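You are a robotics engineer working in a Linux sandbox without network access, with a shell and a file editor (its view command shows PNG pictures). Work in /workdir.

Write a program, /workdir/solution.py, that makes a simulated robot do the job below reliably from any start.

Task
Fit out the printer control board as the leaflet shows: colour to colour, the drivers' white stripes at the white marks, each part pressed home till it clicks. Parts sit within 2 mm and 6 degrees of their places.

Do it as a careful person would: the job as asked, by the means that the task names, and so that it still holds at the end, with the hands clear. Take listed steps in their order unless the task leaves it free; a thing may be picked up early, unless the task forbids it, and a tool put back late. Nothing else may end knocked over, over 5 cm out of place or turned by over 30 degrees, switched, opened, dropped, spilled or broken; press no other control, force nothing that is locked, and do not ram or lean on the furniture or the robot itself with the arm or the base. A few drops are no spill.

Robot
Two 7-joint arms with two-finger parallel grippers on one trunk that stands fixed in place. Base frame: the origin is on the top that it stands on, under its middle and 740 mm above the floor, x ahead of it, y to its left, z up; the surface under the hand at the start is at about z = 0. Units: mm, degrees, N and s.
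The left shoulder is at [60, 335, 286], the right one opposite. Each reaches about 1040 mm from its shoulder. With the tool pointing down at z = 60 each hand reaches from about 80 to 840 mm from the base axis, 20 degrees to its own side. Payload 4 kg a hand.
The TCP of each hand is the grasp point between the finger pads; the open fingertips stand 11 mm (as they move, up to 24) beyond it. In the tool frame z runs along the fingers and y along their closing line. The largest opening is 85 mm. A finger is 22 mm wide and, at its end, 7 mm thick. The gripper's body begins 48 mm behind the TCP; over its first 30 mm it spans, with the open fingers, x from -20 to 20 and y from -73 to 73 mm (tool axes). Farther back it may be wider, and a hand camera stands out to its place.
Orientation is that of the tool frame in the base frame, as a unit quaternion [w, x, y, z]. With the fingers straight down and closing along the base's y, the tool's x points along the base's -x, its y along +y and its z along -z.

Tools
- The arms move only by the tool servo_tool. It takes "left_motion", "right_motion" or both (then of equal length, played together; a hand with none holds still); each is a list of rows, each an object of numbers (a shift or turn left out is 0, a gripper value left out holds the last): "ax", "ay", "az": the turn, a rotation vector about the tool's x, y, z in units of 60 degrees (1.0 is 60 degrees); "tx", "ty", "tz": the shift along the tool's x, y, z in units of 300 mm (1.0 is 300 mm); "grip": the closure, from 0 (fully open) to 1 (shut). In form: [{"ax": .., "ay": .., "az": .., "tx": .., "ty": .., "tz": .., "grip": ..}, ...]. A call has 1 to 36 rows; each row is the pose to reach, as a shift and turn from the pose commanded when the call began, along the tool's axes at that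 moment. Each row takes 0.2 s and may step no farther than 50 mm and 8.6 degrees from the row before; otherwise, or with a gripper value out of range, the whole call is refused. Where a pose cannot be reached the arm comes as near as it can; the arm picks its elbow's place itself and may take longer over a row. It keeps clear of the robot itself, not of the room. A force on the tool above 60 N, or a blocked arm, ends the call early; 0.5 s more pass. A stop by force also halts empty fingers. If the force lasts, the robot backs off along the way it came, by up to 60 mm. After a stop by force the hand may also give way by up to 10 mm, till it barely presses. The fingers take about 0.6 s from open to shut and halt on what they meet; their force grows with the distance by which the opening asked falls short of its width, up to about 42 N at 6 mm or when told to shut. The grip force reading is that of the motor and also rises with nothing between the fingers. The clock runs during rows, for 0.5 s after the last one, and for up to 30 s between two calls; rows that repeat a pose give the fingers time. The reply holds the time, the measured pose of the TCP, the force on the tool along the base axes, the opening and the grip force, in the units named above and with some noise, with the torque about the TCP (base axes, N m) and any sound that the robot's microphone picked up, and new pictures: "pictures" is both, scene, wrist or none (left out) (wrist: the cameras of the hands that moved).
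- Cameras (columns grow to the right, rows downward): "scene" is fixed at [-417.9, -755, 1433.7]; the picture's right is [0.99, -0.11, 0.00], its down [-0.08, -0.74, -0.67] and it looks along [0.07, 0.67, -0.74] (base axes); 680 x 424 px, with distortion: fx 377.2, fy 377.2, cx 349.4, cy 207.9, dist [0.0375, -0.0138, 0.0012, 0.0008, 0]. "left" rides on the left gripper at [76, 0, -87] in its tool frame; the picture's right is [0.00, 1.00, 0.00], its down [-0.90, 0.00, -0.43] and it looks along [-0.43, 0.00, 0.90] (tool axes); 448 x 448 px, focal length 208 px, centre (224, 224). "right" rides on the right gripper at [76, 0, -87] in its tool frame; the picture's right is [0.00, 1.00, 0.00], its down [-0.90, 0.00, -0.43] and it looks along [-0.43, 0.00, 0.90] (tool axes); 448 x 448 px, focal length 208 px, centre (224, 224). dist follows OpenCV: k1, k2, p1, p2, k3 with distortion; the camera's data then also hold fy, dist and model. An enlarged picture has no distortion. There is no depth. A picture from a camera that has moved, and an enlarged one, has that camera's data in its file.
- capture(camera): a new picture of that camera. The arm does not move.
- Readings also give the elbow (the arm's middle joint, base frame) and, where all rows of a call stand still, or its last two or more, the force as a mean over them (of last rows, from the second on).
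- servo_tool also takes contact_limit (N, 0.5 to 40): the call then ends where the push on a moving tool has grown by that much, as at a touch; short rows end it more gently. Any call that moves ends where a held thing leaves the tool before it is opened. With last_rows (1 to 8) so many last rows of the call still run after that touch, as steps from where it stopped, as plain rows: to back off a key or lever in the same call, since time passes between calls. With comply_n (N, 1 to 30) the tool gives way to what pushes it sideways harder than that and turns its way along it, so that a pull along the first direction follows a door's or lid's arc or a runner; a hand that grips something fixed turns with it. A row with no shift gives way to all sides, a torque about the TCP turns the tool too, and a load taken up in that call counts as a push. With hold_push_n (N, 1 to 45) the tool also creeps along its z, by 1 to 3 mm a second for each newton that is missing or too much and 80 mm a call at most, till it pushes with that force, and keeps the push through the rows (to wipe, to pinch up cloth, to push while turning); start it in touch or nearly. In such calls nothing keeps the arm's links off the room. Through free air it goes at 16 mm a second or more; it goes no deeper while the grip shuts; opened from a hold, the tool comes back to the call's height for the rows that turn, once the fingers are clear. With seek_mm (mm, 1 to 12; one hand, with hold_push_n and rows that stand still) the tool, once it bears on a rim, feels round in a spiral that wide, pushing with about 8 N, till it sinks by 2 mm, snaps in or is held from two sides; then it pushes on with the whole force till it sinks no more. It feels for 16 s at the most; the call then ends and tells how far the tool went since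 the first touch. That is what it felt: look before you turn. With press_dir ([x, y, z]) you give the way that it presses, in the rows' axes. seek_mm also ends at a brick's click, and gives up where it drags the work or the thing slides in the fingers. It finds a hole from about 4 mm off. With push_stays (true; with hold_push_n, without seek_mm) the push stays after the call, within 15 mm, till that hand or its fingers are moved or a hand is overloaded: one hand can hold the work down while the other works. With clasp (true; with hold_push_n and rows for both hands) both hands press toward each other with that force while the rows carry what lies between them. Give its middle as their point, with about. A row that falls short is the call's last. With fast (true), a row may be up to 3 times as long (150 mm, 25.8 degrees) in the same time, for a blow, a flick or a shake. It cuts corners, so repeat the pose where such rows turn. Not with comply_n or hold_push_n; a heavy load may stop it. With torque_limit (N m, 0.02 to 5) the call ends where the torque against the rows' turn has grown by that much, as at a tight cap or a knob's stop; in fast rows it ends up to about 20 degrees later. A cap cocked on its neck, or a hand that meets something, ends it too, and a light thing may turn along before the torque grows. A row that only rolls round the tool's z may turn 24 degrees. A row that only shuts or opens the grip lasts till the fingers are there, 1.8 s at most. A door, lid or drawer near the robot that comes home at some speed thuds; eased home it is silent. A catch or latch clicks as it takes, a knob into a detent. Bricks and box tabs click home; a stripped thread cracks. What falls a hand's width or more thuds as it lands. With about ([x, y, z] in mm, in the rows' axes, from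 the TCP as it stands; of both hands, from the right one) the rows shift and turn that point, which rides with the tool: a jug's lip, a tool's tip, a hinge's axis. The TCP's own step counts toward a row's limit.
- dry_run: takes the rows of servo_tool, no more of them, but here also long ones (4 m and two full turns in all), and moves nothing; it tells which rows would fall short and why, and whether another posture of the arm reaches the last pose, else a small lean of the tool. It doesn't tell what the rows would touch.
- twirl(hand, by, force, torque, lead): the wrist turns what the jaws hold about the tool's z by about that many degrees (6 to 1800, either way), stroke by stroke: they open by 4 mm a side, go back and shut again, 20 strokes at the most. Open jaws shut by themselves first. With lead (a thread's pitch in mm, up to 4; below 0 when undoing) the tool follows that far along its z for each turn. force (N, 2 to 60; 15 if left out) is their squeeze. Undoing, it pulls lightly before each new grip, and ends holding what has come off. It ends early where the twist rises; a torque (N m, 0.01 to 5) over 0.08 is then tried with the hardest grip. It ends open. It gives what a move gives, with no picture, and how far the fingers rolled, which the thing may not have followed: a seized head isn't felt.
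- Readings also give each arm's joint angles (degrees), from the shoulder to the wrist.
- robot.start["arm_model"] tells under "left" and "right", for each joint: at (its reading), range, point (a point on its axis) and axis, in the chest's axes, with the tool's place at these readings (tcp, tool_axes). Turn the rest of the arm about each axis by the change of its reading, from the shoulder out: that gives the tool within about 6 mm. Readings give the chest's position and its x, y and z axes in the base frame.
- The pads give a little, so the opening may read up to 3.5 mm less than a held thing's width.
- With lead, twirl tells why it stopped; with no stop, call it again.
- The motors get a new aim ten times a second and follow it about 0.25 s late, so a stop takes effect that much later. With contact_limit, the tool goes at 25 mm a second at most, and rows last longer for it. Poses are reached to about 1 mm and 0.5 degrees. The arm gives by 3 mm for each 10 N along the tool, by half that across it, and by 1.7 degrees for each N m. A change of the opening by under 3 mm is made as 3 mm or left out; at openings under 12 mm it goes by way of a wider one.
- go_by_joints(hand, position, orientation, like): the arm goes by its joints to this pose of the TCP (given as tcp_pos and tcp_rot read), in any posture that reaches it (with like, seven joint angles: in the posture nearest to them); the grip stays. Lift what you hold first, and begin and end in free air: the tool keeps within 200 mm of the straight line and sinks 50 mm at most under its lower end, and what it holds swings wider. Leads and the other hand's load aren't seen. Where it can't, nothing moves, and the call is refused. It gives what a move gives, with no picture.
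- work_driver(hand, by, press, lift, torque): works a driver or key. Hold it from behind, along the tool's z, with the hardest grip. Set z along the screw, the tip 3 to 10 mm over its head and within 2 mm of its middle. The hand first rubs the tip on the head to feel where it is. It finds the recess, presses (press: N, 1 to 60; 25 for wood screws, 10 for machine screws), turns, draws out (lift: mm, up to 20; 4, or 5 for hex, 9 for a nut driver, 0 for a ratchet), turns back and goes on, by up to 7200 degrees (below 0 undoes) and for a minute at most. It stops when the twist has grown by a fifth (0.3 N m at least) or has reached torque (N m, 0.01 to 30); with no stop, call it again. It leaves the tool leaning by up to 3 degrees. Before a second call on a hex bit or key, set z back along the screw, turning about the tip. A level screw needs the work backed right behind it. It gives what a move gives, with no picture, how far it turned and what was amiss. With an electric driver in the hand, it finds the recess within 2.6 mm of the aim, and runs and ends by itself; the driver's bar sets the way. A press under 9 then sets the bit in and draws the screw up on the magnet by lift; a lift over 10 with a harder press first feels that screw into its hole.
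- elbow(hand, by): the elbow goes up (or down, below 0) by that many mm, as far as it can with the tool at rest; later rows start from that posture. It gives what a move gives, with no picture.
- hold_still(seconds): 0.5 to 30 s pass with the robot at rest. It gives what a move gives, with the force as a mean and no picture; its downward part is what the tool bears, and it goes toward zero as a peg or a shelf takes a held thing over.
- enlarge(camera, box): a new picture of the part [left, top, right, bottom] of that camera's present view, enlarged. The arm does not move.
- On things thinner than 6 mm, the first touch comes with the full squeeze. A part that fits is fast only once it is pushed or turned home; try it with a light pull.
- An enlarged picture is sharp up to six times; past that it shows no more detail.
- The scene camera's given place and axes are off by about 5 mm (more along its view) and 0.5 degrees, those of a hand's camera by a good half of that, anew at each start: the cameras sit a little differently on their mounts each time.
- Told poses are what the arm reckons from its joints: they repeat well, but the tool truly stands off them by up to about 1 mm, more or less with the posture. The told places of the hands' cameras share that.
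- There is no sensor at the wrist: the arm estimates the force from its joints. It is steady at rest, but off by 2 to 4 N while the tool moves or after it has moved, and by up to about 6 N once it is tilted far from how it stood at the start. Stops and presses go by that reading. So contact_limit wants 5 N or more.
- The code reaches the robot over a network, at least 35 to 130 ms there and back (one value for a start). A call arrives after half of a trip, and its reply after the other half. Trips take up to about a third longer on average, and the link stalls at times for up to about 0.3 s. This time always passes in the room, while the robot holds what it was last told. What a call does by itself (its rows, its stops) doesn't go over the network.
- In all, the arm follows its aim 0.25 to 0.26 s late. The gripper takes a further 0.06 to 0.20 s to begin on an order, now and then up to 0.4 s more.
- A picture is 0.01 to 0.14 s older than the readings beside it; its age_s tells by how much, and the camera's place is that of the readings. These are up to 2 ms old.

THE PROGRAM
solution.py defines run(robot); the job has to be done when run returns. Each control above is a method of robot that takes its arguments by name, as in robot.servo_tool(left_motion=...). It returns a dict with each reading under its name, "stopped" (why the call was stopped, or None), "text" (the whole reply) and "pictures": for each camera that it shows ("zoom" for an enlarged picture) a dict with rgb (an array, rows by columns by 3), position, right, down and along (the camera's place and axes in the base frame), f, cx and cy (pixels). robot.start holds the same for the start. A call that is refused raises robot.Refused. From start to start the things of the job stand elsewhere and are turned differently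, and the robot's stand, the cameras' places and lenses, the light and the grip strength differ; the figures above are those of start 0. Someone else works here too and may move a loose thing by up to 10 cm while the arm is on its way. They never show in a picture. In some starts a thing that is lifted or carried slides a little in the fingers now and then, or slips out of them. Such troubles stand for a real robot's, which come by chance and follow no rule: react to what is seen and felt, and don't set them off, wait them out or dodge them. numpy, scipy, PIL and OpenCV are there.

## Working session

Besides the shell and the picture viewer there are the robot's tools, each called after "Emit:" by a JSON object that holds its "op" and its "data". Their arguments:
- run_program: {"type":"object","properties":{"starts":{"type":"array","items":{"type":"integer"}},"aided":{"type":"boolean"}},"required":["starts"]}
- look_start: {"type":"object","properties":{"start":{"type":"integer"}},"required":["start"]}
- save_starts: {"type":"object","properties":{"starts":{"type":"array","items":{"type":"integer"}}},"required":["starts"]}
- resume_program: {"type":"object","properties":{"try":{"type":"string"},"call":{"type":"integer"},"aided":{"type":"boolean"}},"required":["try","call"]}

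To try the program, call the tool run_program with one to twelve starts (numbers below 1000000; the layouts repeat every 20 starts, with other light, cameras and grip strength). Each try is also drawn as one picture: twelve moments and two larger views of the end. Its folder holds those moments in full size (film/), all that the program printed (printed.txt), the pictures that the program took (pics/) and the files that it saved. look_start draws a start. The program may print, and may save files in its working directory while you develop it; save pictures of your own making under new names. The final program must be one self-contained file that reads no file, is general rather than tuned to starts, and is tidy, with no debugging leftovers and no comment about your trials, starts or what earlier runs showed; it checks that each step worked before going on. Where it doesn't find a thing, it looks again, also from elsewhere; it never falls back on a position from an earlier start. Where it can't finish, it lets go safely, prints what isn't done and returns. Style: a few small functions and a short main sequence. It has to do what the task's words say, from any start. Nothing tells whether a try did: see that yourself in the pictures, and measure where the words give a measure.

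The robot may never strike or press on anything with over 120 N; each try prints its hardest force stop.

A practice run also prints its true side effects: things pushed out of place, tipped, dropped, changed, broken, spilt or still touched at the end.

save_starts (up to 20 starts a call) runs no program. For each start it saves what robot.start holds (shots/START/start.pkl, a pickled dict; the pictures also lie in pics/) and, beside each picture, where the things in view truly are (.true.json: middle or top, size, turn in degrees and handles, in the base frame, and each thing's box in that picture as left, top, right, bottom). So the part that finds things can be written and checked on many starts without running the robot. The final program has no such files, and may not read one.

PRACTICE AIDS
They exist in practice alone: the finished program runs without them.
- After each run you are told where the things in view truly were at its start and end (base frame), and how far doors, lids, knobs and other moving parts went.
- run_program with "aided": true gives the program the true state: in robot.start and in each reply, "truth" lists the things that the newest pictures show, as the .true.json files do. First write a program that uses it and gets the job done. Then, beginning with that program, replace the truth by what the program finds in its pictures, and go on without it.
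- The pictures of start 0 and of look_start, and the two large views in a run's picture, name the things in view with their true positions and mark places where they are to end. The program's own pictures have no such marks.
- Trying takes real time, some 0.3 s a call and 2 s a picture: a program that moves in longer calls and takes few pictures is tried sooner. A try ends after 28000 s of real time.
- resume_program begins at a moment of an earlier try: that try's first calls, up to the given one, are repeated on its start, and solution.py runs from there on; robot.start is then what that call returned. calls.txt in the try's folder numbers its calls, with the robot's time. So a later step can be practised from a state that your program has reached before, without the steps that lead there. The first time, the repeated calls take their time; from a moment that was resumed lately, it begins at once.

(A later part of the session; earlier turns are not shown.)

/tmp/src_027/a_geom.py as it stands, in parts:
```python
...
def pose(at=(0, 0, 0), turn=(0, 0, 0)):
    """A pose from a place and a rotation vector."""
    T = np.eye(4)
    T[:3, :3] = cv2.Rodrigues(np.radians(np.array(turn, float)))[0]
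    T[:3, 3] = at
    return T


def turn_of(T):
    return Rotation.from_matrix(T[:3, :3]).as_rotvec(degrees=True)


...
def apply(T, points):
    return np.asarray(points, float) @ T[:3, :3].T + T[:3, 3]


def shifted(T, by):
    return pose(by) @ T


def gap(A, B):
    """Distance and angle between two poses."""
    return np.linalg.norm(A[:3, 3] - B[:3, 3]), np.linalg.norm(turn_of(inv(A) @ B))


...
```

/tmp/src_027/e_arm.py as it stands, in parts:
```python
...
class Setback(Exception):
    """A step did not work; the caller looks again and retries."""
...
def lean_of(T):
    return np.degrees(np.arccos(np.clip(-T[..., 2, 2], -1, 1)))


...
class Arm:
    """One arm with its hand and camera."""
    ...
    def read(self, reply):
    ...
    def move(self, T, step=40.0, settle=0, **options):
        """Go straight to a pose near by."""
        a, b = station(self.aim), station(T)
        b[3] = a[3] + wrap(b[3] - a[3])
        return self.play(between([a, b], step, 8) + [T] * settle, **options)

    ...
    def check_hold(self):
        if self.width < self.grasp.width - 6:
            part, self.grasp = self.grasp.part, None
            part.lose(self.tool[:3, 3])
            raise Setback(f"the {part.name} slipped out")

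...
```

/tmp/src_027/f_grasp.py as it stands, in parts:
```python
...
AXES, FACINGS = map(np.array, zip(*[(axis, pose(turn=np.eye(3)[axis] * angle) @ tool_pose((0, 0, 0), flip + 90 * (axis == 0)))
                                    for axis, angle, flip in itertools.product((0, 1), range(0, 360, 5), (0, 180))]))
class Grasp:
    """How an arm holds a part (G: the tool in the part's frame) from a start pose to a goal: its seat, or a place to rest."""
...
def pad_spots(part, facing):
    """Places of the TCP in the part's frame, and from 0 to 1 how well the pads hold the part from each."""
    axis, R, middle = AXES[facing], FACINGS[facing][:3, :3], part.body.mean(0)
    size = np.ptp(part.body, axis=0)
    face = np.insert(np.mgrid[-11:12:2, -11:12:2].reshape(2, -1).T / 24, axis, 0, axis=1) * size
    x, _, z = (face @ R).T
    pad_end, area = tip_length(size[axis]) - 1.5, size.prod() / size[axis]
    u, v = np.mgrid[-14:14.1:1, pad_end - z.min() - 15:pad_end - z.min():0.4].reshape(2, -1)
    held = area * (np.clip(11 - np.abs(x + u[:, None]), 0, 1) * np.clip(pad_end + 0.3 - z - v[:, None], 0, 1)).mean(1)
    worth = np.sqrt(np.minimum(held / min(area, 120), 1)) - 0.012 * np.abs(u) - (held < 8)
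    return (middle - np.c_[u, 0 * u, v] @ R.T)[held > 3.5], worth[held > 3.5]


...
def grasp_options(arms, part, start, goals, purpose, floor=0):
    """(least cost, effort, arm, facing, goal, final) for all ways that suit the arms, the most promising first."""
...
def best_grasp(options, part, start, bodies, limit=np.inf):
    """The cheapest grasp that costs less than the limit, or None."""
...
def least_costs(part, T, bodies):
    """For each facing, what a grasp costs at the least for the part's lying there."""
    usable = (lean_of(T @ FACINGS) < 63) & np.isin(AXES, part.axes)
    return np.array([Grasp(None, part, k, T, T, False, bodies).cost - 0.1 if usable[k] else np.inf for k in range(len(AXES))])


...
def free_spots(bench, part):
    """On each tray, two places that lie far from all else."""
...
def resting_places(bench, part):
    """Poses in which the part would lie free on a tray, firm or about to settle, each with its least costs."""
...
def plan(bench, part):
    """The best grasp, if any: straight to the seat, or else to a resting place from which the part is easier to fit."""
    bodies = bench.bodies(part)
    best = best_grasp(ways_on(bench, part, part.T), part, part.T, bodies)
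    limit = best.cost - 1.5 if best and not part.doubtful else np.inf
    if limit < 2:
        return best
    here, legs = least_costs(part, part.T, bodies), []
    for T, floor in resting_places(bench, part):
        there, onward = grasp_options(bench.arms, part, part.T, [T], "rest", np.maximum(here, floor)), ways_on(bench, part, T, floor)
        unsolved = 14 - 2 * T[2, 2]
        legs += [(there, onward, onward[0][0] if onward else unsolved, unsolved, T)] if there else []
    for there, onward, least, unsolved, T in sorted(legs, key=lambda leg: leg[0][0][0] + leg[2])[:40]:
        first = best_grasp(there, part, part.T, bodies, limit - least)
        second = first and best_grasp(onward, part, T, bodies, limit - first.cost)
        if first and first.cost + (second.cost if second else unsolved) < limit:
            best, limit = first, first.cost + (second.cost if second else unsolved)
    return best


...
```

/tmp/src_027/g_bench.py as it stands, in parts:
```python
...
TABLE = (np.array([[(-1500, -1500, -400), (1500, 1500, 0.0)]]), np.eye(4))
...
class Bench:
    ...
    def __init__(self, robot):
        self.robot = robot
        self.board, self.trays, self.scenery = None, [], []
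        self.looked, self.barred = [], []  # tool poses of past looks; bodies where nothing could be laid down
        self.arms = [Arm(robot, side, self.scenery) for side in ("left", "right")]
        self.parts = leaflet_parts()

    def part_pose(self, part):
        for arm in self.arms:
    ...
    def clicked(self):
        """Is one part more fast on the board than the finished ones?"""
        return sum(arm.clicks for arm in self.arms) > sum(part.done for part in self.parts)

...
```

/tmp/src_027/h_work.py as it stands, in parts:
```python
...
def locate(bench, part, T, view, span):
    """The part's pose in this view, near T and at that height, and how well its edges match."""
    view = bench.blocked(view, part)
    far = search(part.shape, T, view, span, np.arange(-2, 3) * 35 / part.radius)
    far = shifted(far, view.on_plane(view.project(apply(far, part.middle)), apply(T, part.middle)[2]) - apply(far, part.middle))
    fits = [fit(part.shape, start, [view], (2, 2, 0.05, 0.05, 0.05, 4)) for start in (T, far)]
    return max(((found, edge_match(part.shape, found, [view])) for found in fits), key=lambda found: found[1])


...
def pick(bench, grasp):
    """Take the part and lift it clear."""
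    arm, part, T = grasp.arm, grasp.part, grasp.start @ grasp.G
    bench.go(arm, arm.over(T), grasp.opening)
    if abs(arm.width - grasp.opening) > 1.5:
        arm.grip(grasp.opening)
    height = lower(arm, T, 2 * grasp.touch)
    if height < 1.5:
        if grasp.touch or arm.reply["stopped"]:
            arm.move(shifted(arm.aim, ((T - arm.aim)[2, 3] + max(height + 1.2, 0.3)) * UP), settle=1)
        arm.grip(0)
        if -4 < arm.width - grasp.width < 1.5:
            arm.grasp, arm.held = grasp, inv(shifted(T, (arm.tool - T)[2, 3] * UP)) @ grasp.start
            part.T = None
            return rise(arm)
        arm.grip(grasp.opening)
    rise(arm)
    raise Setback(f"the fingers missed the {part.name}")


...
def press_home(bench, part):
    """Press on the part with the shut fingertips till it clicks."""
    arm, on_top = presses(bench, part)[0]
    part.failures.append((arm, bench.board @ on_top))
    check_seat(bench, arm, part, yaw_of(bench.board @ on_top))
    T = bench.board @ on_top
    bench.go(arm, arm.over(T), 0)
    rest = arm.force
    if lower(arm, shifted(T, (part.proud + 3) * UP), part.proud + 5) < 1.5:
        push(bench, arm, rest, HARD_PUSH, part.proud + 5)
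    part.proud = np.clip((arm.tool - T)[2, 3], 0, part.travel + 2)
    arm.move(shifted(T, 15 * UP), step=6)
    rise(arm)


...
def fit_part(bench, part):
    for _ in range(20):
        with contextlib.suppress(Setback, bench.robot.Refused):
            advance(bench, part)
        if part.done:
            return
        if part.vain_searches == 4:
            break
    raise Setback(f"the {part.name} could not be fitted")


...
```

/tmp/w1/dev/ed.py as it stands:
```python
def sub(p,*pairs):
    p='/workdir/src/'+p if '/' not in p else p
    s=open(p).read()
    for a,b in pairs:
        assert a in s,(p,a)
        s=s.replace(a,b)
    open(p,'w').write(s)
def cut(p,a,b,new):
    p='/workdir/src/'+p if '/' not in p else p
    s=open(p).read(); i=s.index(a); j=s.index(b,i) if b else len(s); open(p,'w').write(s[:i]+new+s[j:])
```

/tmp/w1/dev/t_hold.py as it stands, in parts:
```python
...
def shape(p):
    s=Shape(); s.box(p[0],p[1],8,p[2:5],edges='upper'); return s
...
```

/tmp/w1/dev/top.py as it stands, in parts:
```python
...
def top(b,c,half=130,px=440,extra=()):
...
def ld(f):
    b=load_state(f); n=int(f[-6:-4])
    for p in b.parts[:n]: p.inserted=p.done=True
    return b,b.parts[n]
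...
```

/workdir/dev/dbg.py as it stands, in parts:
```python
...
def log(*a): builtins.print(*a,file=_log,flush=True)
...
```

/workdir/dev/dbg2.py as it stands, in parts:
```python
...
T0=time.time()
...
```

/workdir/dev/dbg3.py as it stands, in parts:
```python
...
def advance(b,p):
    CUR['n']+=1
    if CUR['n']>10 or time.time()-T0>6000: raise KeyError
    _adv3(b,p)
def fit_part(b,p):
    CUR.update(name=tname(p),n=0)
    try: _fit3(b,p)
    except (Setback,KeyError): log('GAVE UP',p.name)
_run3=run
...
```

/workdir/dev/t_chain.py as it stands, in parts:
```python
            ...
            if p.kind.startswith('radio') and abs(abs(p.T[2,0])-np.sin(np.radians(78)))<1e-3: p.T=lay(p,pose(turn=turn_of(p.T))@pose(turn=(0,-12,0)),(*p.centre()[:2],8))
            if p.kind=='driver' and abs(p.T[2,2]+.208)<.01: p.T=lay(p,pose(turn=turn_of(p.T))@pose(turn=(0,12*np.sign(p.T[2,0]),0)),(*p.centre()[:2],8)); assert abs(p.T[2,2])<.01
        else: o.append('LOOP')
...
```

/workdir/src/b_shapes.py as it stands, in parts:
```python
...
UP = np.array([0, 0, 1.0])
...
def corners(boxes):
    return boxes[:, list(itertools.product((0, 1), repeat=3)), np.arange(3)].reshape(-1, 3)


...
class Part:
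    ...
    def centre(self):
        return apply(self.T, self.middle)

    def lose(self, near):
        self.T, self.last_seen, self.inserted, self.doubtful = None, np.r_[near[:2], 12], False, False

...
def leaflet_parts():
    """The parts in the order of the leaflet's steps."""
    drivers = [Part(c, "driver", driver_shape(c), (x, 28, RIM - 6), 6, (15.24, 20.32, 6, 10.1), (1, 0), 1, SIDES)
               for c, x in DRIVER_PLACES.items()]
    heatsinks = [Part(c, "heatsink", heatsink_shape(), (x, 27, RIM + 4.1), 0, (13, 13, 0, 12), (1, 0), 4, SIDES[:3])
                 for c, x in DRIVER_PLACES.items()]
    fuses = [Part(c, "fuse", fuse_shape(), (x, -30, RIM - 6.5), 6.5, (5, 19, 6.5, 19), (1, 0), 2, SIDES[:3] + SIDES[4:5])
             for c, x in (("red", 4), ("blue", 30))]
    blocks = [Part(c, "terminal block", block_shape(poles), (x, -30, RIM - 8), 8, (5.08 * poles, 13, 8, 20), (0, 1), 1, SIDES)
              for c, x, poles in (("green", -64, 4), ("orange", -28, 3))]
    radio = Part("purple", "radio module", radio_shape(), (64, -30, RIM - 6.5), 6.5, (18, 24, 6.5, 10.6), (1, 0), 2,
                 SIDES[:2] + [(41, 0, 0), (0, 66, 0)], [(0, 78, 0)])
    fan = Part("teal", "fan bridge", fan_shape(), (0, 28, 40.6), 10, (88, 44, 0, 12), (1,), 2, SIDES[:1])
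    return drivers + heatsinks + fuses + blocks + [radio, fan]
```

```bash
cd /workdir; cat dev/dbg.py dev/dbg2.py | cut -c1-260; tail -8 dev/load.py | cut -c1-260
```

```text
import json, pickle, time, builtins
np.set_printoptions(precision=2,suppress=True,linewidth=170)
_log=open('log.txt','w')
def log(*a): builtins.print(*a,file=_log,flush=True)
_n=[0]
def save(name,v,*things):
    _n[0]+=1; name=f'{_n[0]:03d}_'+name.replace(' ','_')
    pickle.dump(dict(v.__dict__,soft=None,hsv=None,clear=None,ridges=None,extra=LAST.pop('extra',None),things=[T for s,T in things]),open(name+'.pkl','wb'))
    im=cv2.resize(np.ascontiguousarray(v.rgb[:,:,::-1]),None,fx=2,fy=2,interpolation=cv2.INTER_CUBIC)
    for (s,T),c in zip(things,[(255,0,255),(0,255,255),(255,255,0)]*9):
        for u in v.outline(s,T)[1]: cv2.circle(im,tuple(np.round((u*2+.5)*16).astype(int)),18,c,-1,cv2.LINE_AA,4)
    cv2.imwrite(name+'.jpg',im); return name
_play=Arm.play
def play(self,poses,opening=None,**o):
    ok=_play(self,poses,opening,**o)
    if not ok and not o: log('PLAY FAILED',self.side,station(poses[-1]),station(self.tool),self.joints,self.force)
    return ok
Arm.play=play
_sw=Arm.swing
def sw(self,*a):
    j=self.joints; ok=_sw(self,*a); log('  swing',self.side,np.array(a).round(),ok,j.round()); return ok
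Arm.swing=sw
_rd=Arm.read; ELB={}; LAST={}
def rd(self,reply):
    _rd(self,reply); ELB.setdefault(self.side,[]).append(np.r_[self.elbow,self.joints,self.tool[:3,3]]); LAST['t']=reply['t']
    if reply.get('stopped') and 'as much as was asked' not in str(reply['stopped']): log('    STOPPED',reply['stopped'],'t',reply['t'])
    if reply.get('heard'): log('    HEARD',reply['heard'],'t',reply['t'])
Arm.read=rd
def elbows():
    for k,v in ELB.items(): log('elbow',k,np.min(v,0)[:10].round(),np.max(v,0)[:10].round())
def _sb(self,*a): Exception.__init__(self,*a); log('SETBACK',*a,'t',LAST['t'])
Setback.__init__=_sb
def state(bench): return dict(board=bench.board,trays=[(TRAYS.index(s),T) for s,T in bench.trays],scenery=bench.scenery,parts={p.name:p.T for p in bench.parts},mounts=[a.mount for a in bench.arms],sags=[0,0])
_id=identify
def identify(bench,looks):
    miss=bench.missing(); t=time.process_time()
    _n[0]+=1; pickle.dump(dict(state(bench),looks=[(c,[[dict(v.__dict__,soft=None,hsv=None,clear=None,ridges=None) for v in s] for s in st]) for c,st in looks]),open(f'{_n[0]:03d}_look.pkl','wb'))
    _id(bench,looks)
    log('identify',_n[0],[(c.round(),[len(s) for s in st]) for c,st in looks],'%.0fs'%(time.process_time()-t),'missing',[p.name for p in bench.missing()])
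    for p in miss:
        if p.T is not None: log('    found',p.name,p.centre().round(1),'up',p.T[2,:3],'yaw %.0f'%np.degrees(np.arctan2(p.T[1,0],p.T[0,0])))
_rec=recognise
def recognise(part,point,*a):
    r=_rec(part,point,*a)
    if r[0]>.45: log('      try',part.name,point.round(),'%.2f'%r[0])
    return r
_sib=sight_board
def sight_board(b,a,*k): r=_sib(b,a,*k); log('  sight',a.side,'%.2f'%r[1],station(b.board@DOWN)[:4]); return r


def _wrap(name, before=None, after=None):
    f=globals()[name]
    def g(*a,**k):
        s=before(*a,**k) if before else None
        r=f(*a,**k)
        if after: after(r,s,*a,**k)
        return r
    globals()[name]=g
def off(A,B): D=inv(A)@B; return np.r_[D[:3,3],turn_of(D)].round(1)+0
def show(g): return f"{g.arm.side:5} {'final' if g.final else 'REST '} cost {g.cost:.2f} axis {g.axis} open+{g.opening-g.width:.0f} touch {int(g.touch)} start {station(g.start@g.G).round()[:6]+0} goal {station(g.goal@g.G).round()[:6]+0}"
T0=time.time()
def _fp(b,p): LAST['part']=p; log('==',p.name,'t',LAST['t'],'real %.0f'%(time.time()-T0)); pickle.dump(state(b),open(f"state_{b.parts.index(p):02d}.pkl",'wb'))
_wrap('fit_part',_fp)
_wrap('plan',lambda *a: time.time(),lambda r,s,b,p: log(' plan',show(r) if r else 'NO WAY','%.0fs'%(time.time()-s)))
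def _loc(r,s,b,p,T,v,span): log('  locate',save('loc '+p.name,v,(p.shape,r[0]),(BOARD,b.board),*b.trays),off(T,r[0]),'match %.2f like %.2f'%(r[1],b.likeness(p,r[0],v)),'twin %.2f'%b.likeness(p,r[0]@p.twin,v))
_wrap('locate',None,_loc)
_wrap('track_trays',lambda b,v: list(b.trays),lambda r,s,b,v: [log('  tray',off(x[1],y[1])[[0,1,5]]) for x,y in zip(s,b.trays) if x[1] is not y[1]])
_wrap('track_trays',None,lambda r,s,b,v: 'held' in LAST and log('  holder',save('hold',v,LAST.pop('held'),*b.trays)))
_wrap('spot_leaflet',None,lambda r,s,*a: log('leaflet',r and [apply(r[1],c).round()[:2] for c in corners(r[0])[[1,5]]]))
_wrap('lower',None,lambda r,s,arm,T,*a: log('  lower %.1f'%r,(arm.tool-T)[:2,3].round(1),'stop' if arm.reply['stopped'] else ''))
_wrap('drag_clear',None,lambda r,s,b,p: log('  DRAGGED to',p.last_seen))
_wrap('pick',None,lambda r,s,b,g: log('  picked w %.1f of %.1f'%(g.arm.width,g.width)))
def _th(r,s,arm,v):
    p=arm.grasp.part; log('  held',(apply(arm.held,p.middle)-apply(s,p.middle)).round(1)+0,turn_of(arm.held@inv(s)).round(1)+0,'match %.2f'%edge_match(p.shape,arm.tool@arm.held,[v]),'w',arm.width); LAST['held']=(p.shape,arm.tool@arm.held); LAST['extra']=dict(n
_wrap('track_held',lambda arm,v: arm.held,_th)
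_wrap('hang_lower',lambda arm,by: arm.held,lambda r,s,arm,by: log('  HANG %.1f'%by,(arm.held-s)[:3,3].round(1)))
def _tb(r,s,b,v,span):
    n=save('aim',v,(BOARD,b.board),LAST.pop('held')) if 'held' in LAST else ''
    log('  board',n,r,off(s,b.board)[[0,1,2,5]],'match %.2f'%edge_match(BOARD,b.board,[v]))
_wrap('track_board',lambda b,v,s: b.board,_tb)
def _pu(r,s,b,arm,rest,limit,depth):
    p=LAST["part"]
    h=(arm.tool@arm.held)[2,3]-p.seat[2,3] if arm.grasp else arm.tool[2,3]-p.seat[2,3]-p.top-tip_length(0)
    log('  push',limit,'from %.1f'%(h+s[0]-arm.tool[2,3]),s[1].round(),'to %.1f'%h,(arm.force-rest).round(),'clicked' if b.clicked() else '','w',arm.width)
_wrap('push',lambda b,arm,rest,*a: (arm.tool[2,3],arm.force-rest),_pu)
_wrap('wrong_way_round',None,lambda r,s,b,p,T,v: (r or len(p.turns)==1 and p.inserted) and log('  way round',save('way '+p.name,v,(p.shape,T)),r,'%.2f %.2f'%(b.likeness(p,T,v),b.likeness(p,T@p.twin,v))))
_adv=advance
def advance(b,p):
    try: _adv(b,p)
    except b.robot.Refused as e: log('REFUSED',e); raise
_run=run
def run(robot):
    try: _run(robot)
    finally:
        elbows(); log('END t',LAST['t'],'real %.0f'%(time.time()-T0))
        L=open('log.txt').read(); print('setbacks',L.count('SETBACK'),'refused',L.count('REFUSED'),'snaps',L.count('snap'),'gave up',L.count('GAVE UP'),L.splitlines()[-1])
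    return View(dict(rgb=d['rgb'],f=d['f'],cx=d['c'][0]+.5,cy=d['c'][1]+.5),d['T'],d['white'],d.get('screens') or d['blockers'][:1])
def load_state(f,s=None):
    d=pickle.load(open(f,'rb')); s=int(f.split('_start')[1].split('/')[0])%20
    b=Bench(fake(s)); b.board=d['board']; b.trays=[(TRAYS[i],T) for i,T in d['trays']]; b.scenery+=d['scenery']
    for p in b.parts: p.T=d['parts'][p.name]
    b.P={p.name:p for p in b.parts}; b.d=d
    if 'stations' in d: b.stations=[[mkview(v) for v in s] for s in d['stations']]
    return b
```

```bash
cd /workdir; f(){ L=runs/027_start$1/log.txt; a=$(grep -n "== $2" $L | head -1 | cut -d: -f1); b=$(grep -n "== $3" $L | cut -d: -f1); sed -n "${a},${b}p" $L | grep -v "swing\|PLAY FAILED\|  held\|  board\|  try" | cut -c1-170; }; f 59 "blue fuse" "purple" | head -75; echo; f 56 "yellow heats" "red fuse"
```

```text
== blue fuse t 673.8 real 1516
 plan right REST  cost 9.37 axis 1 open+10 touch 1 start [ 321. -323.   34.  -81.    0.  -35.] goal [ 238. -439.   32.  -90.    0.   55.] 100s
  locate 042_loc_blue_fuse [ 0.   0.  -0.1  0.   0.   0. ] match 0.82 like 0.87 twin 0.69
        TRUE [-0.5  0.1  0.5] yaw -79 tilt 90/90
  tray [ 0.  -0.3  0. ]
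  lower -0.9 [0.  0.2] 
    MOVED green terminal block [244.0, -313.0, 14.0] 1.0 90 -> [257.0, -310.0, 14.0] -1.0 90 t 720.9 722.5
    MOVED orange terminal block [269.0, -368.0, 14.0] 26.0 90 -> [281.0, -365.0, 14.0] 24.0 90 t 720.9 722.5
    MOVED radio module [290.0, -435.0, 16.0] -90.0 4 -> [300.0, -433.0, 16.0] -92.0 5 t 720.9 722.5
    MOVED fan bridge [361.0, -433.0, 14.0] -93.0 0 -> [371.0, -433.0, 14.0] -95.0 0 t 720.9 722.5
    MOVED fuse parts board [308.0, -395.0, 8.0] -90.0 0 -> [319.0, -394.0, 8.0] -92.0 0 t 720.9 722.5
    MOVED green terminal block [257.0, -310.0, 14.0] -1.0 90 -> [250.0, -313.0, 15.0] 0.0 90 t 722.5 723.5
    MOVED orange terminal block [281.0, -365.0, 14.0] 24.0 90 -> [274.0, -368.0, 15.0] 25.0 90 t 722.5 723.5
    MOVED radio module [300.0, -433.0, 16.0] -92.0 5 -> [295.0, -435.0, 17.0] -90.0 4 t 722.5 723.5
    MOVED fan bridge [371.0, -433.0, 14.0] -95.0 0 -> [366.0, -434.0, 14.0] -94.0 0 t 722.5 723.5
    MOVED fuse parts board [319.0, -394.0, 8.0] -92.0 0 -> [313.0, -395.0, 8.0] -90.0 0 t 722.5 723.5
SETBACK the fingers missed the blue fuse t 725.7
 plan left  REST  cost 10.06 axis 1 open+10 touch 1 start [ 321. -323.   34.  -81.    0.  -35.] goal [ 238. -432.   32.   90.    0.   55.] 63s
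  locate 043_loc_blue_fuse [  0.    1.6 -10.8   2.7   0.    0. ] match 0.02 like 0.20 twin 0.00
        TRUE [ 11.9 -19.    0.5] yaw -79 tilt 90/90
SETBACK the blue fuse is not where it was t 769.7
identify 44 [(array([ 324., -335.,   12.]), [2, 2])] 1s missing []
    found blue fuse [ 336.  -364.8   10.5] up [-1. -0.  0.] yaw 77
 plan right REST  cost 12.08 axis 1 open+10 touch 1 start [ 333. -349.   33.  100.    0.   45.] goal [ 243. -478.   36.   90.    0.  -45.] 55s
  locate 045_loc_blue_fuse [0.  0.5 0.1 0.5 0.  0. ] match 0.71 like 0.76 twin 0.62
        TRUE [ 0.4 -0.2  0.5] yaw -79 tilt 90/90
  lower -0.8 [-0.2 -0.1] 
    MOVED green terminal block [250.0, -313.0, 14.0] 0.0 90 -> [253.0, -312.0, 15.0] 0.0 90 t 840.9 842.1
    MOVED orange terminal block [274.0, -368.0, 14.0] 25.0 90 -> [277.0, -368.0, 15.0] 25.0 90 t 840.9 842.1
  picked w 19.2 of 19.0
        TRUE [-0.3  0.3  0. ] yaw -90 tilt 1/0
  tray [-0.2  0.9  0. ]
  tray [ 0.3  2.7 -0.3]
  holder 046_hold
  lower 0.4 [-0.2  0.5] 
        TRUE [-0.3 -0.2 -0.6] yaw -90 tilt 1/0
  tray [-0.2 -1.   0. ]
  tray [ 0.7 -0.1 -0.1]
  holder 047_hold
  lower 0.5 [-0.3  0.5] 
  lower -0.8 [0.1 0.6] stop
 plan right final cost 1.03 axis 0 open+10 touch 0 start [ 251. -456.   44.  179.    0.  -15.] goal [ 252. -197.   51.  178.    0.  -15.] 1s
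  locate 048_loc_blue_fuse [-0.1 -0.1  0.   0.   0.   0.1] match 0.68 like 0.60 twin 0.45
        TRUE [ 0.  -0.1 -0.5] yaw -91 tilt 0/0
  tray [-0.6  0.   0. ]
  lower -0.0 [0.3 0.3] 
  picked w 5.2 of 5.0
        TRUE [-0.3 -0.6 -0.3] yaw -92 tilt 2/1
  lower -0.4 [0.9 0.1] 
        TRUE [-0.4  0.4  0.2] yaw -92 tilt 2/0
  push 11 from 5.5 [-0. -1. -0.] to 5.1 [-0.  1. 12.]  w 4.8
    HEARD snap t 898.6
  push 28 from 5.1 [-0.  1. 12.] to 1.1 [-2.  1. 17.] clicked w 4.8
== green terminal block t 905.3 real 1973
 plan right final cost 3.74 axis 0 open+10 touch 1 start [ 244. -333.   33.   90.    0.  -45.] goal [ 268. -104.   45.   -2.    0.   45.] 6s
  locate 051_loc_green_terminal_block [10.2  0.  -0.4  0.   1.3  0. ] match 0.27 like 0.52 twin 0.50
        TRUE [-1.4 -0.6  0.5] yaw 0 tilt 90/90
SETBACK the green terminal block is not where it was t 914.1
identify 52 [(array([ 244., -313.,   12.]), [8, 4])] 8s missing ['purple radio module']
    found green terminal block [ 253.3 -312.8   14.5] up [-0.  1. -0.] yaw 0
 plan right REST  cost 2.67 axis 0 open+10 touch 1 start [ 253. -330.   32.  -90.    0.   50.] goal [368.   8.  35. -90.   0. -40.] 13s
  locate 053_loc_green_terminal_block [-0.1  0.  -0.5  0.  -0.1  0. ] match 0.84 like 0.82 twin 0.68
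        TRUE [-0.1 -0.7  0.5] yaw 0 tilt 90/90
  tray [-0.5  0.   0. ]
  lower -0.9 [0.3 0.1] 
    MOVED orange terminal block [277.0, -368.0, 14.0] 25.0 90 -> [274.0, -367.0, 14.0] 26.0 90 t 956.5 957.8
  picked w 20.4 of 20.3
  lower -0.0 [0.5 0.2] 
 plan right final cost 0.00 axis 0 open+10 touch 0 start [368. -10.  41.  90.   0.   0.] goal [ 249. -103.   48.   -2.    0.    0.] 0s
  locate 054_loc_green_terminal_block [0.4 0.2 0.  0.  0.  0.1] match 0.67 like 0.78 twin 0.75
        TRUE [0.2 0.  0. ] yaw 0 tilt 0/0
  lower -0.2 [0.1 0.2] 
  picked w 20.4 of 20.3
        TRUE [ 0.1 -0.3 -0.1] yaw -92 tilt 0/1
  lower 0.0 [ 0.5 -0.2] 

== yellow heatsink t 568.1 real 1260
 plan left  final cost 0.64 axis 1 open+10 touch 0 start [ 361. -116.   36.   58.    0.   10.] goal [ 306. -316.   55.   83.    0.   10.] 1s
  locate 036_loc_yellow_heatsink [-0.7 -0.4  0.   0.   0.   0.3] match 0.66 like 0.81 twin 0.81
        TRUE [-0.1  0.4  0. ] yaw -121 tilt 0/0
  lower -0.1 [-0.1 -0.1] 
  picked w 12.7 of 13.0
        TRUE [ 0.  -0.1 -0.8] yaw -97 tilt 0/0
  lower 0.6 [0.5 0.4] 
        TRUE [-0.3 -0.3  0. ] yaw -98 tilt 0/0
  push 11 from 1.2 [1. 1. 3.] to 1.0 [-1.  3. 12.]  w 12.7
  push 28 from 1.1 [-1.  3. 12.] to 0.0 [ 0.  0. 29.]  w 12.7
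  locate 039_loc_yellow_heatsink [-3.4  0.3  0.   0.   0.  -0.5] match 0.47 like 0.41 twin 0.41
        TRUE [ 0.2 -2.6  0.2] yaw -97 tilt 0/0
SETBACK the yellow heatsink is not in its place t 620.3
 plan left  REST  cost 0.65 axis 1 open+10 touch 0 start [ 306. -313.   55.  -98.    0.  -10.] goal [ 329.  -27.   35. -120.    0.  -10.] 33s
  locate 040_loc_yellow_heatsink [3.6 0.5 0.  0.  0.  0.6] match 0.51 like 0.69 twin 0.69
        TRUE [0.2 1.  0.2] yaw -97 tilt 0/0
  lower 0.9 [ 0.1 -0.2] 
  picked w 12.7 of 13.0
  lower 0.3 [ 0.2 -0.5] stop
identify 41 [(array([328., -30.,  12.]), [2, 2])] 2s missing []
    found yellow heatsink [328.  -27.8  14. ] up [ 0. -0.  1.] yaw 60
 plan left  final cost 0.84 axis 1 open+10 touch 0 start [ 326.  -31.   36. -120.    0.   10.] goal [ 306. -316.   55.   83.    0.   10.] 2s
  locate 042_loc_yellow_heatsink [-2.  -1.2  0.   0.   0.   0. ] match 0.73 like 0.72 twin 0.72
        TRUE [-0.1  1.1  0. ] yaw -120 tilt 0/0
  lower -0.4 [-0.6 -0.4] 
  picked w 12.7 of 13.0
        TRUE [ 0.2 -0.6 -0.7] yaw 83 tilt 0/1
  lower -0.2 [0.4 0.1] 
        TRUE [-0.4 -0.6 -0.7] yaw 82 tilt 0/0
  push 11 from 0.5 [0. 0. 3.] to 0.4 [-1.  3. 12.]  w 12.7
  push 28 from 0.5 [-1.  3. 12.] to -0.4 [ 0.  1. 29.]  w 12.7
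  locate 045_loc_yellow_heatsink [ 0.3  0.1  0.   0.   0.  -0.2] match 0.56 like 0.49 twin 0.49
        TRUE [0.  0.  0.1] yaw 83 tilt 0/0
  lower -3.5 [ 0.3 -0.4] 
    HEARD snap t 784.2
  push 53 from 1.2 [0. 1. 5.] to -0.5 [-3.  5. 32.] clicked w 0.0
== red fuse t 789.4 real 1564
```

```bash
cd /workdir; python3 - <<'E'
exec(open('dev/ed.py').read())
sub('src/e_arm.py',("if self.width < self.grasp.width - 6:","if self.width < max(self.grasp.width - 6, 1):"))
sub('src/h_work.py',("""            part.T = None
            return rise(arm)
""","""            part.T = None
            rise(arm)
            return arm.check_hold()
"""),
("""    part.proud = np.clip((arm.tool - T)[2, 3], 0, part.travel + 2)
    arm.move(shifted(T, 15 * UP), step=6)
    rise(arm)
""","""    height = (arm.tool - T)[2, 3]
    part.proud = np.clip(height, 0, part.travel + 2)
    arm.move(shifted(T, 15 * UP), step=6)
    rise(arm)
    if height < -4 and not bench.clicked():
        part.lose(T[:3, 3])
        raise Setback(f"the place of the {part.name} is empty")
"""),
("for found in fits), key=lambda found: found[1])","for found in fits), key=lambda found: found[1] - gap(found[0], T)[0] / span / 12)"),
("for _ in range(20):","for _ in range(30):"))
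sub('src/b_shapes.py',("(18, 24, 6.5, 10.6)","(18, 24, 9, 10.6)"))
sub('src/f_grasp.py',("""    axis, R, middle = AXES[facing], FACINGS[facing][:3, :3], part.body.mean(0)
    size = np.ptp(part.body, axis=0)
""","""    axis, R = AXES[facing], FACINGS[facing][:3, :3]
    beyond = max(0, 4.1 - np.ptp(part.body[:, 2])) * UP  # the pads are to reach past a thin body
    middle, size = part.body.mean(0) + np.sign(R[2, 2].round(3)) * beyond / 2, np.ptp(part.body, axis=0) + beyond
"""))
sub('dev/dbg3.py',("CUR['n']>10 or time.time()-T0>6000","CUR['n']>14 or time.time()-T0>9000"),
("log('GAVE UP',p.name)","log('GAVE UP',p.name,'clicked',b.clicked()); b.arms[0].clicks+=sum(q.done for q in b.parts)-sum(a.clicks for a in b.arms)"))
E
cat > dev/dbg4.py <<'E'


# practice only: let go of parts on the way, to try the recovery
RNG=np.random.default_rng(); DROPPED=set(); FUSE=[None]
_pick4=pick; _send4=Arm.send; _push4=push; _rise4=rise
def rise(arm):
    g=arm.grasp
    if g and g.part.name not in DROPPED:
        DROPPED.add(g.part.name); FUSE[0]=int(RNG.integers(3,42)) if RNG.random()<.55 else None
    _rise4(arm)
def push(*a): FUSE[0]=None; _push4(*a)
def send4(self,poses,opening=None,**o):
    if not self.grasp and not any(a for a in [self.grasp]) and opening is not None: FUSE[0]=None if self.side==LAST.get('side') else FUSE[0]
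    if self.grasp and FUSE[0] is not None:
        LAST['side']=self.side; FUSE[0]-=len(poses)
        if FUSE[0]<0:
            k=max(0,len(poses)+FUSE[0]); FUSE[0]=None; poses=poses[:k+2]+([poses[-1]] if k+2>len(poses) else [])
            rows=[dict(r,grip=float(max(0,1-(self.grasp.width+7)/85))) if i>=k else r for i,r in enumerate(self.rows(poses))]
            self.read(self.robot.servo_tool(**{self.side+'_motion':rows})); self.aim=poses[-1]
            _send4(self,[self.aim],0); self.reply=dict(self.reply,stopped='let go on purpose')
            log('    LETGO',self.grasp.part.name,self.tool[:3,3].round(),'w',self.width,'t',LAST['t']); return
    _send4(self,poses,opening,**o)
Arm.send=send4
E
(timeout 400 python3 dev/t_chain.py 1 3 12 > /tmp/c1.txt 2>&1 &) ; timeout 400 python3 dev/t_chain.py 2 6 12 1 > /tmp/c2.txt 2>&1; sleep 5; cat /tmp/c1.txt /tmp/c2.txt
```

```text
025_start36 purple radio module [0. 0. 0.] [ 248. -124.    7.] lF0.5
026_start37 purple radio module [180.   0.   0.] [315. 284.  15.] rr1.4(180)>rr7.9(78)>rF1.8
026_start42 purple radio module [41.  0.  0.] [ 321. -435.   14.] rF2.3
026_start38 purple radio module [ 0. 66.  0.] [ 326. -428.   15.] rF2.1
025_start25 purple radio module [0. 0. 0.] [ 344. -151.   15.] lF0.0
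026_start41 purple radio module [180.   0.   0.] [369.  54.  15.] rr1.1(180)>rr1.1(180)>rr1.1(180)>rr1.1(180)>rr1.1(180)>rr1.1(180)>LOOP
026_start40 purple radio module [41.  0.  0.] [318. 111.  14.] lF1.5
025_start32 purple radio module [ 0. 66.  0.] [310. 267.  15.] lF1.7
025_start36 purple radio module [0. 0. 0.] [ 316. -427.   15.] lF1.5
026_start49 purple radio module [180.   0.   0.] [280. 248.  15.] rr1.4(180)>rr4.8(78)>lF1.7
026_start44 purple radio module [41.  0.  0.] [ 328. -286.   14.] lF2.7
026_start46 purple radio module [ 0. 66.  0.] [ 216. -112.   15.] rF2.4
026_start46 purple radio module [180.   0.   0.] [ 310. -180.   15.] lr1.6(180)>lr1.1(180)>lr1.1(180)>lr1.1(180)>lr1.1(180)>lr1.1(180)>LOOP
025_start31 purple radio module [180.   0.   0.] [341. 201.  15.] lr8.5(78)>lF1.7
026_start53 purple radio module [180.   0.   0.] [414. 148.   7.] lr2.0(180)>lr1.1(180)>lr9.2(78)>lF1.7
026_start53 purple radio module [180.   0.   0.] [438. 176.   7.] rr2.0(180)>rr6.3(78)>lF1.8
026_start44 purple radio module [180.   0.   0.] [ 240. -284.   15.] lr1.7(180)>rr9.2(78)>lF1.7
026_start40 purple radio module [180.   0.   0.] [260. 184.  15.] rr1.6(180)>rr5.3(78)>lF1.7
```

```bash
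cd /workdir; cat > dev/t_up.py <<'E'
exec(open('dev/top.py').read().split("if __name__")[0])
def lay(p,R,at):
    T=R@pose(-p.middle); return pose(np.array(at)-apply(T,corners(p.shape.boxes))[:,2].min()*UP)@T
p=leaflet_parts()[12]
T=lay(p,pose(turn=(180,0,0)),(0,0,0))
c=least_costs(p,T,[TABLE])
print(sorted({(int(AXES[k]),int(lean_of(T@FACINGS[k]).round()),round(float(c[k]),1)) for k in np.flatnonzero(np.isfinite(c))}))
for turn in [(70,0,0),(75,0,0),(80,0,0),(0,78,0)]:
    G=lay(p,pose(turn=turn),(0,0,0)); d=least_costs(p,G,[TABLE])
    o=[]
    for k in np.flatnonzero(np.isfinite(c+d)):
        g=Grasp(None,p,k,T,G,False,[TABLE]); o.append((int(AXES[k]),int(lean_of(T@FACINGS[k]).round()),int(lean_of(G@FACINGS[k]).round()),round(float(g.cost),1)))
    print(turn,sorted(set(o)))
E
timeout 300 python3 dev/t_up.py
```

```text
[(0, 0, 1.1), (0, 5, 1.6), (0, 10, 2.1), (0, 15, 2.3), (0, 20, 2.4), (0, 25, 2.5), (0, 30, 2.7), (0, 35, 3.1), (0, 40, 3.1), (0, 45, 2.8), (0, 50, 2.6), (0, 55, 2.7), (0, 60, 2.6), (1, 0, 1.0), (1, 5, 1.5), (1, 10, 2.0), (1, 15, 2.2), (1, 20, 2.4), (1, 25, 2.5), (1, 30, 2.6), (1, 35, 3.1), (1, 40, 3.0), (1, 45, 3.1), (1, 50, 3.0), (1, 55, 2.6), (1, 60, 2.5)]
(70, 0, 0) [(0, 55, 55, inf), (0, 60, 50, 6.0)]
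(75, 0, 0) [(0, 45, 60, 2.5), (0, 50, 55, inf), (0, 55, 50, 5.9), (0, 60, 45, 2.4)]
(80, 0, 0) [(0, 40, 60, 2.6), (0, 45, 55, 2.5), (0, 45, 55, inf), (0, 50, 50, 5.8), (0, 55, 45, 2.5), (0, 60, 40, 2.4)]
(0, 78, 0) [(1, 40, 62, inf), (1, 45, 57, inf), (1, 50, 52, inf), (1, 55, 47, 5.8), (1, 60, 42, 2.7)]
```

```bash
cd /workdir; sed -i 's/\[(0, 78, 0)\])/[(78, 0, 0), (0, 78, 0)])/' src/b_shapes.py; python3 - <<'E'
exec(open('dev/ed.py').read())
sub('dev/t_chain.py',("""            if p.kind=='driver' and""","""            if p.kind.startswith('radio') and abs(abs(p.T[2,1])-np.sin(np.radians(78)))<1e-3: p.T=lay(p,pose(turn=turn_of(p.T))@pose(turn=(-37,0,0)),(*p.centre()[:2],8))
            if p.kind=='driver' and"""))
E
(timeout 500 python3 dev/t_chain.py 1 8 12 1 > /tmp/c1.txt 2>&1 &) ; timeout 500 python3 dev/t_chain.py 2 8 12 1 > /tmp/c2.txt 2>&1; sleep 15; cat /tmp/c1.txt /tmp/c2.txt
```

```text
025_start36 purple radio module [180.   0.   0.] [ 248. -124.    7.] lr1.2(180)>lr5.4(78)>lF1.8
026_start37 purple radio module [180.   0.   0.] [315. 284.  15.] rr5.0(78)>lF1.5
026_start42 purple radio module [180.   0.   0.] [ 321. -435.   15.] rr1.7(180)>rr5.2(78)>rF1.5
026_start38 purple radio module [180.   0.   0.] [ 326. -428.   15.] rr1.5(180)>lr4.8(78)>lF1.7
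025_start25 purple radio module [180.   0.   0.] [ 344. -151.   15.] lr6.2(78)>lF1.5
026_start41 purple radio module [180.   0.   0.] [369.  54.  15.] rr1.1(180)>rr1.1(180)>rr1.1(180)>rr1.1(180)>rr1.1(180)>rr1.1(180)>LOOP
026_start40 purple radio module [180.   0.   0.] [318. 111.  15.] rr5.6(78)>lF1.7
025_start32 purple radio module [180.   0.   0.] [310. 267.  15.] rr5.1(78)>lF1.5
026_start46 purple radio module [180.   0.   0.] [ 310. -180.   15.] drag>lr5.0(78)>lF1.5
025_start31 purple radio module [180.   0.   0.] [341. 201.  15.] lr8.5(78)>lF1.7
026_start53 purple radio module [180.   0.   0.] [414. 148.   7.] lr2.0(180)>rr6.5(78)>rF1.5
026_start53 purple radio module [180.   0.   0.] [438. 176.   7.] rr2.0(180)>rr6.3(78)>lF1.8
026_start44 purple radio module [180.   0.   0.] [ 240. -284.   15.] lr5.2(78)>rF1.6
026_start40 purple radio module [180.   0.   0.] [260. 184.  15.] rr1.6(180)>rr5.0(78)>lF1.5
025_start25 purple radio module [180.   0.   0.] [ 211. -177.   15.] lr1.2(180)>rr5.0(78)>lF1.5
025_start23 purple radio module [180.   0.   0.] [ 315. -472.   15.] rr1.2(180)>lr4.8(78)>lF1.8
```

```bash
cd /workdir; cat > dev/t_up2.py <<'E'
exec(open('dev/top.py').read().split("if __name__")[0])
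def lay(p,R,at):
    T=R@pose(-p.middle); return pose(np.array(at)-apply(T,corners(p.shape.boxes))[:,2].min()*UP)@T
b,p=ld('runs/026_start41/state_12.pkl'); p.T=None
sp=free_spots(b,p); print(np.round(sp), b.board[:3,3],[T[:3,3] for _,T in b.trays])
bodies=b.bodies(p)
goals=[(T,f) for T,f in resting_places(b,p) if abs(T[2,2]-.208)<.01]
for s in sp:
    row=[]
    for yaw in range(0,180,30):
        T=lay(p,pose(turn=(0,0,yaw))@pose(turn=(180,0,0)),s); here=least_costs(p,T,bodies)
        opts=sorted((o for G,f in goals for o in grasp_options(b.arms,p,T,[G],'rest',np.maximum(here,f))),key=lambda o:o[0])
        g=best_grasp(opts[:300],p,T,bodies); row.append((len(opts),g and round(float(g.cost),1)))
    print(s.round(),row,flush=True)
E
timeout 550 python3 dev/t_up2.py
```

```text
[[ 328.   50.    8.]
 [ 368.  120.    8.]
 [ 309. -394.    8.]
 [ 399. -463.    8.]] [ 302.43 -171.73    0.08] [array([307.71,  55.22,  -0.03]), array([ 308.68, -398.71,   -0.03])]
[328.  50.   8.] [(458, 5.1), (600, 5.0), (149, 4.8), (117, None), (316, 4.8), (203, 5.0)]
[368. 120.   8.] [(328, 4.8), (285, 4.8), (285, 4.8), (162, None), (0, None), (0, None)]
[ 309. -394.    8.] [(198, 5.0), (198, 5.0), (292, 4.8), (260, 5.2), (260, 5.2), (378, 5.1)]
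[ 399. -463.    8.] [(198, 5.0), (229, 8.1), (199, None), (199, 4.8), (0, None), (0, None)]
```

```bash
cd /workdir; python3 - <<'E'
exec(open('dev/ed.py').read())
sub('src/f_grasp.py',("        unsolved = 14 - 2 * T[2, 2]\n","        unsolved = 13 - 2 * T[2, 2] + 2 * bench.chance.random()  # chance varies the places that are tried\n"))
sub('src/g_bench.py',("        self.parts = leaflet_parts()\n","        self.parts = leaflet_parts()\n        self.chance = np.random.default_rng(0)\n"))
E
timeout 300 python3 dev/t_chain.py 1 6 12 1 | tail -2;  ./build.sh dev/dbg.py dev/dbg2.py dev/dbg3.py dev/dbg4.py
```

```text
025_start25 purple radio module [180.   0.   0.] [ 344. -151.   15.] lr6.2(78)>lF1.5
026_start41 purple radio module [180.   0.   0.] [369.  54.  15.] rr1.1(180)>lr6.4(78)>rF2.7
```

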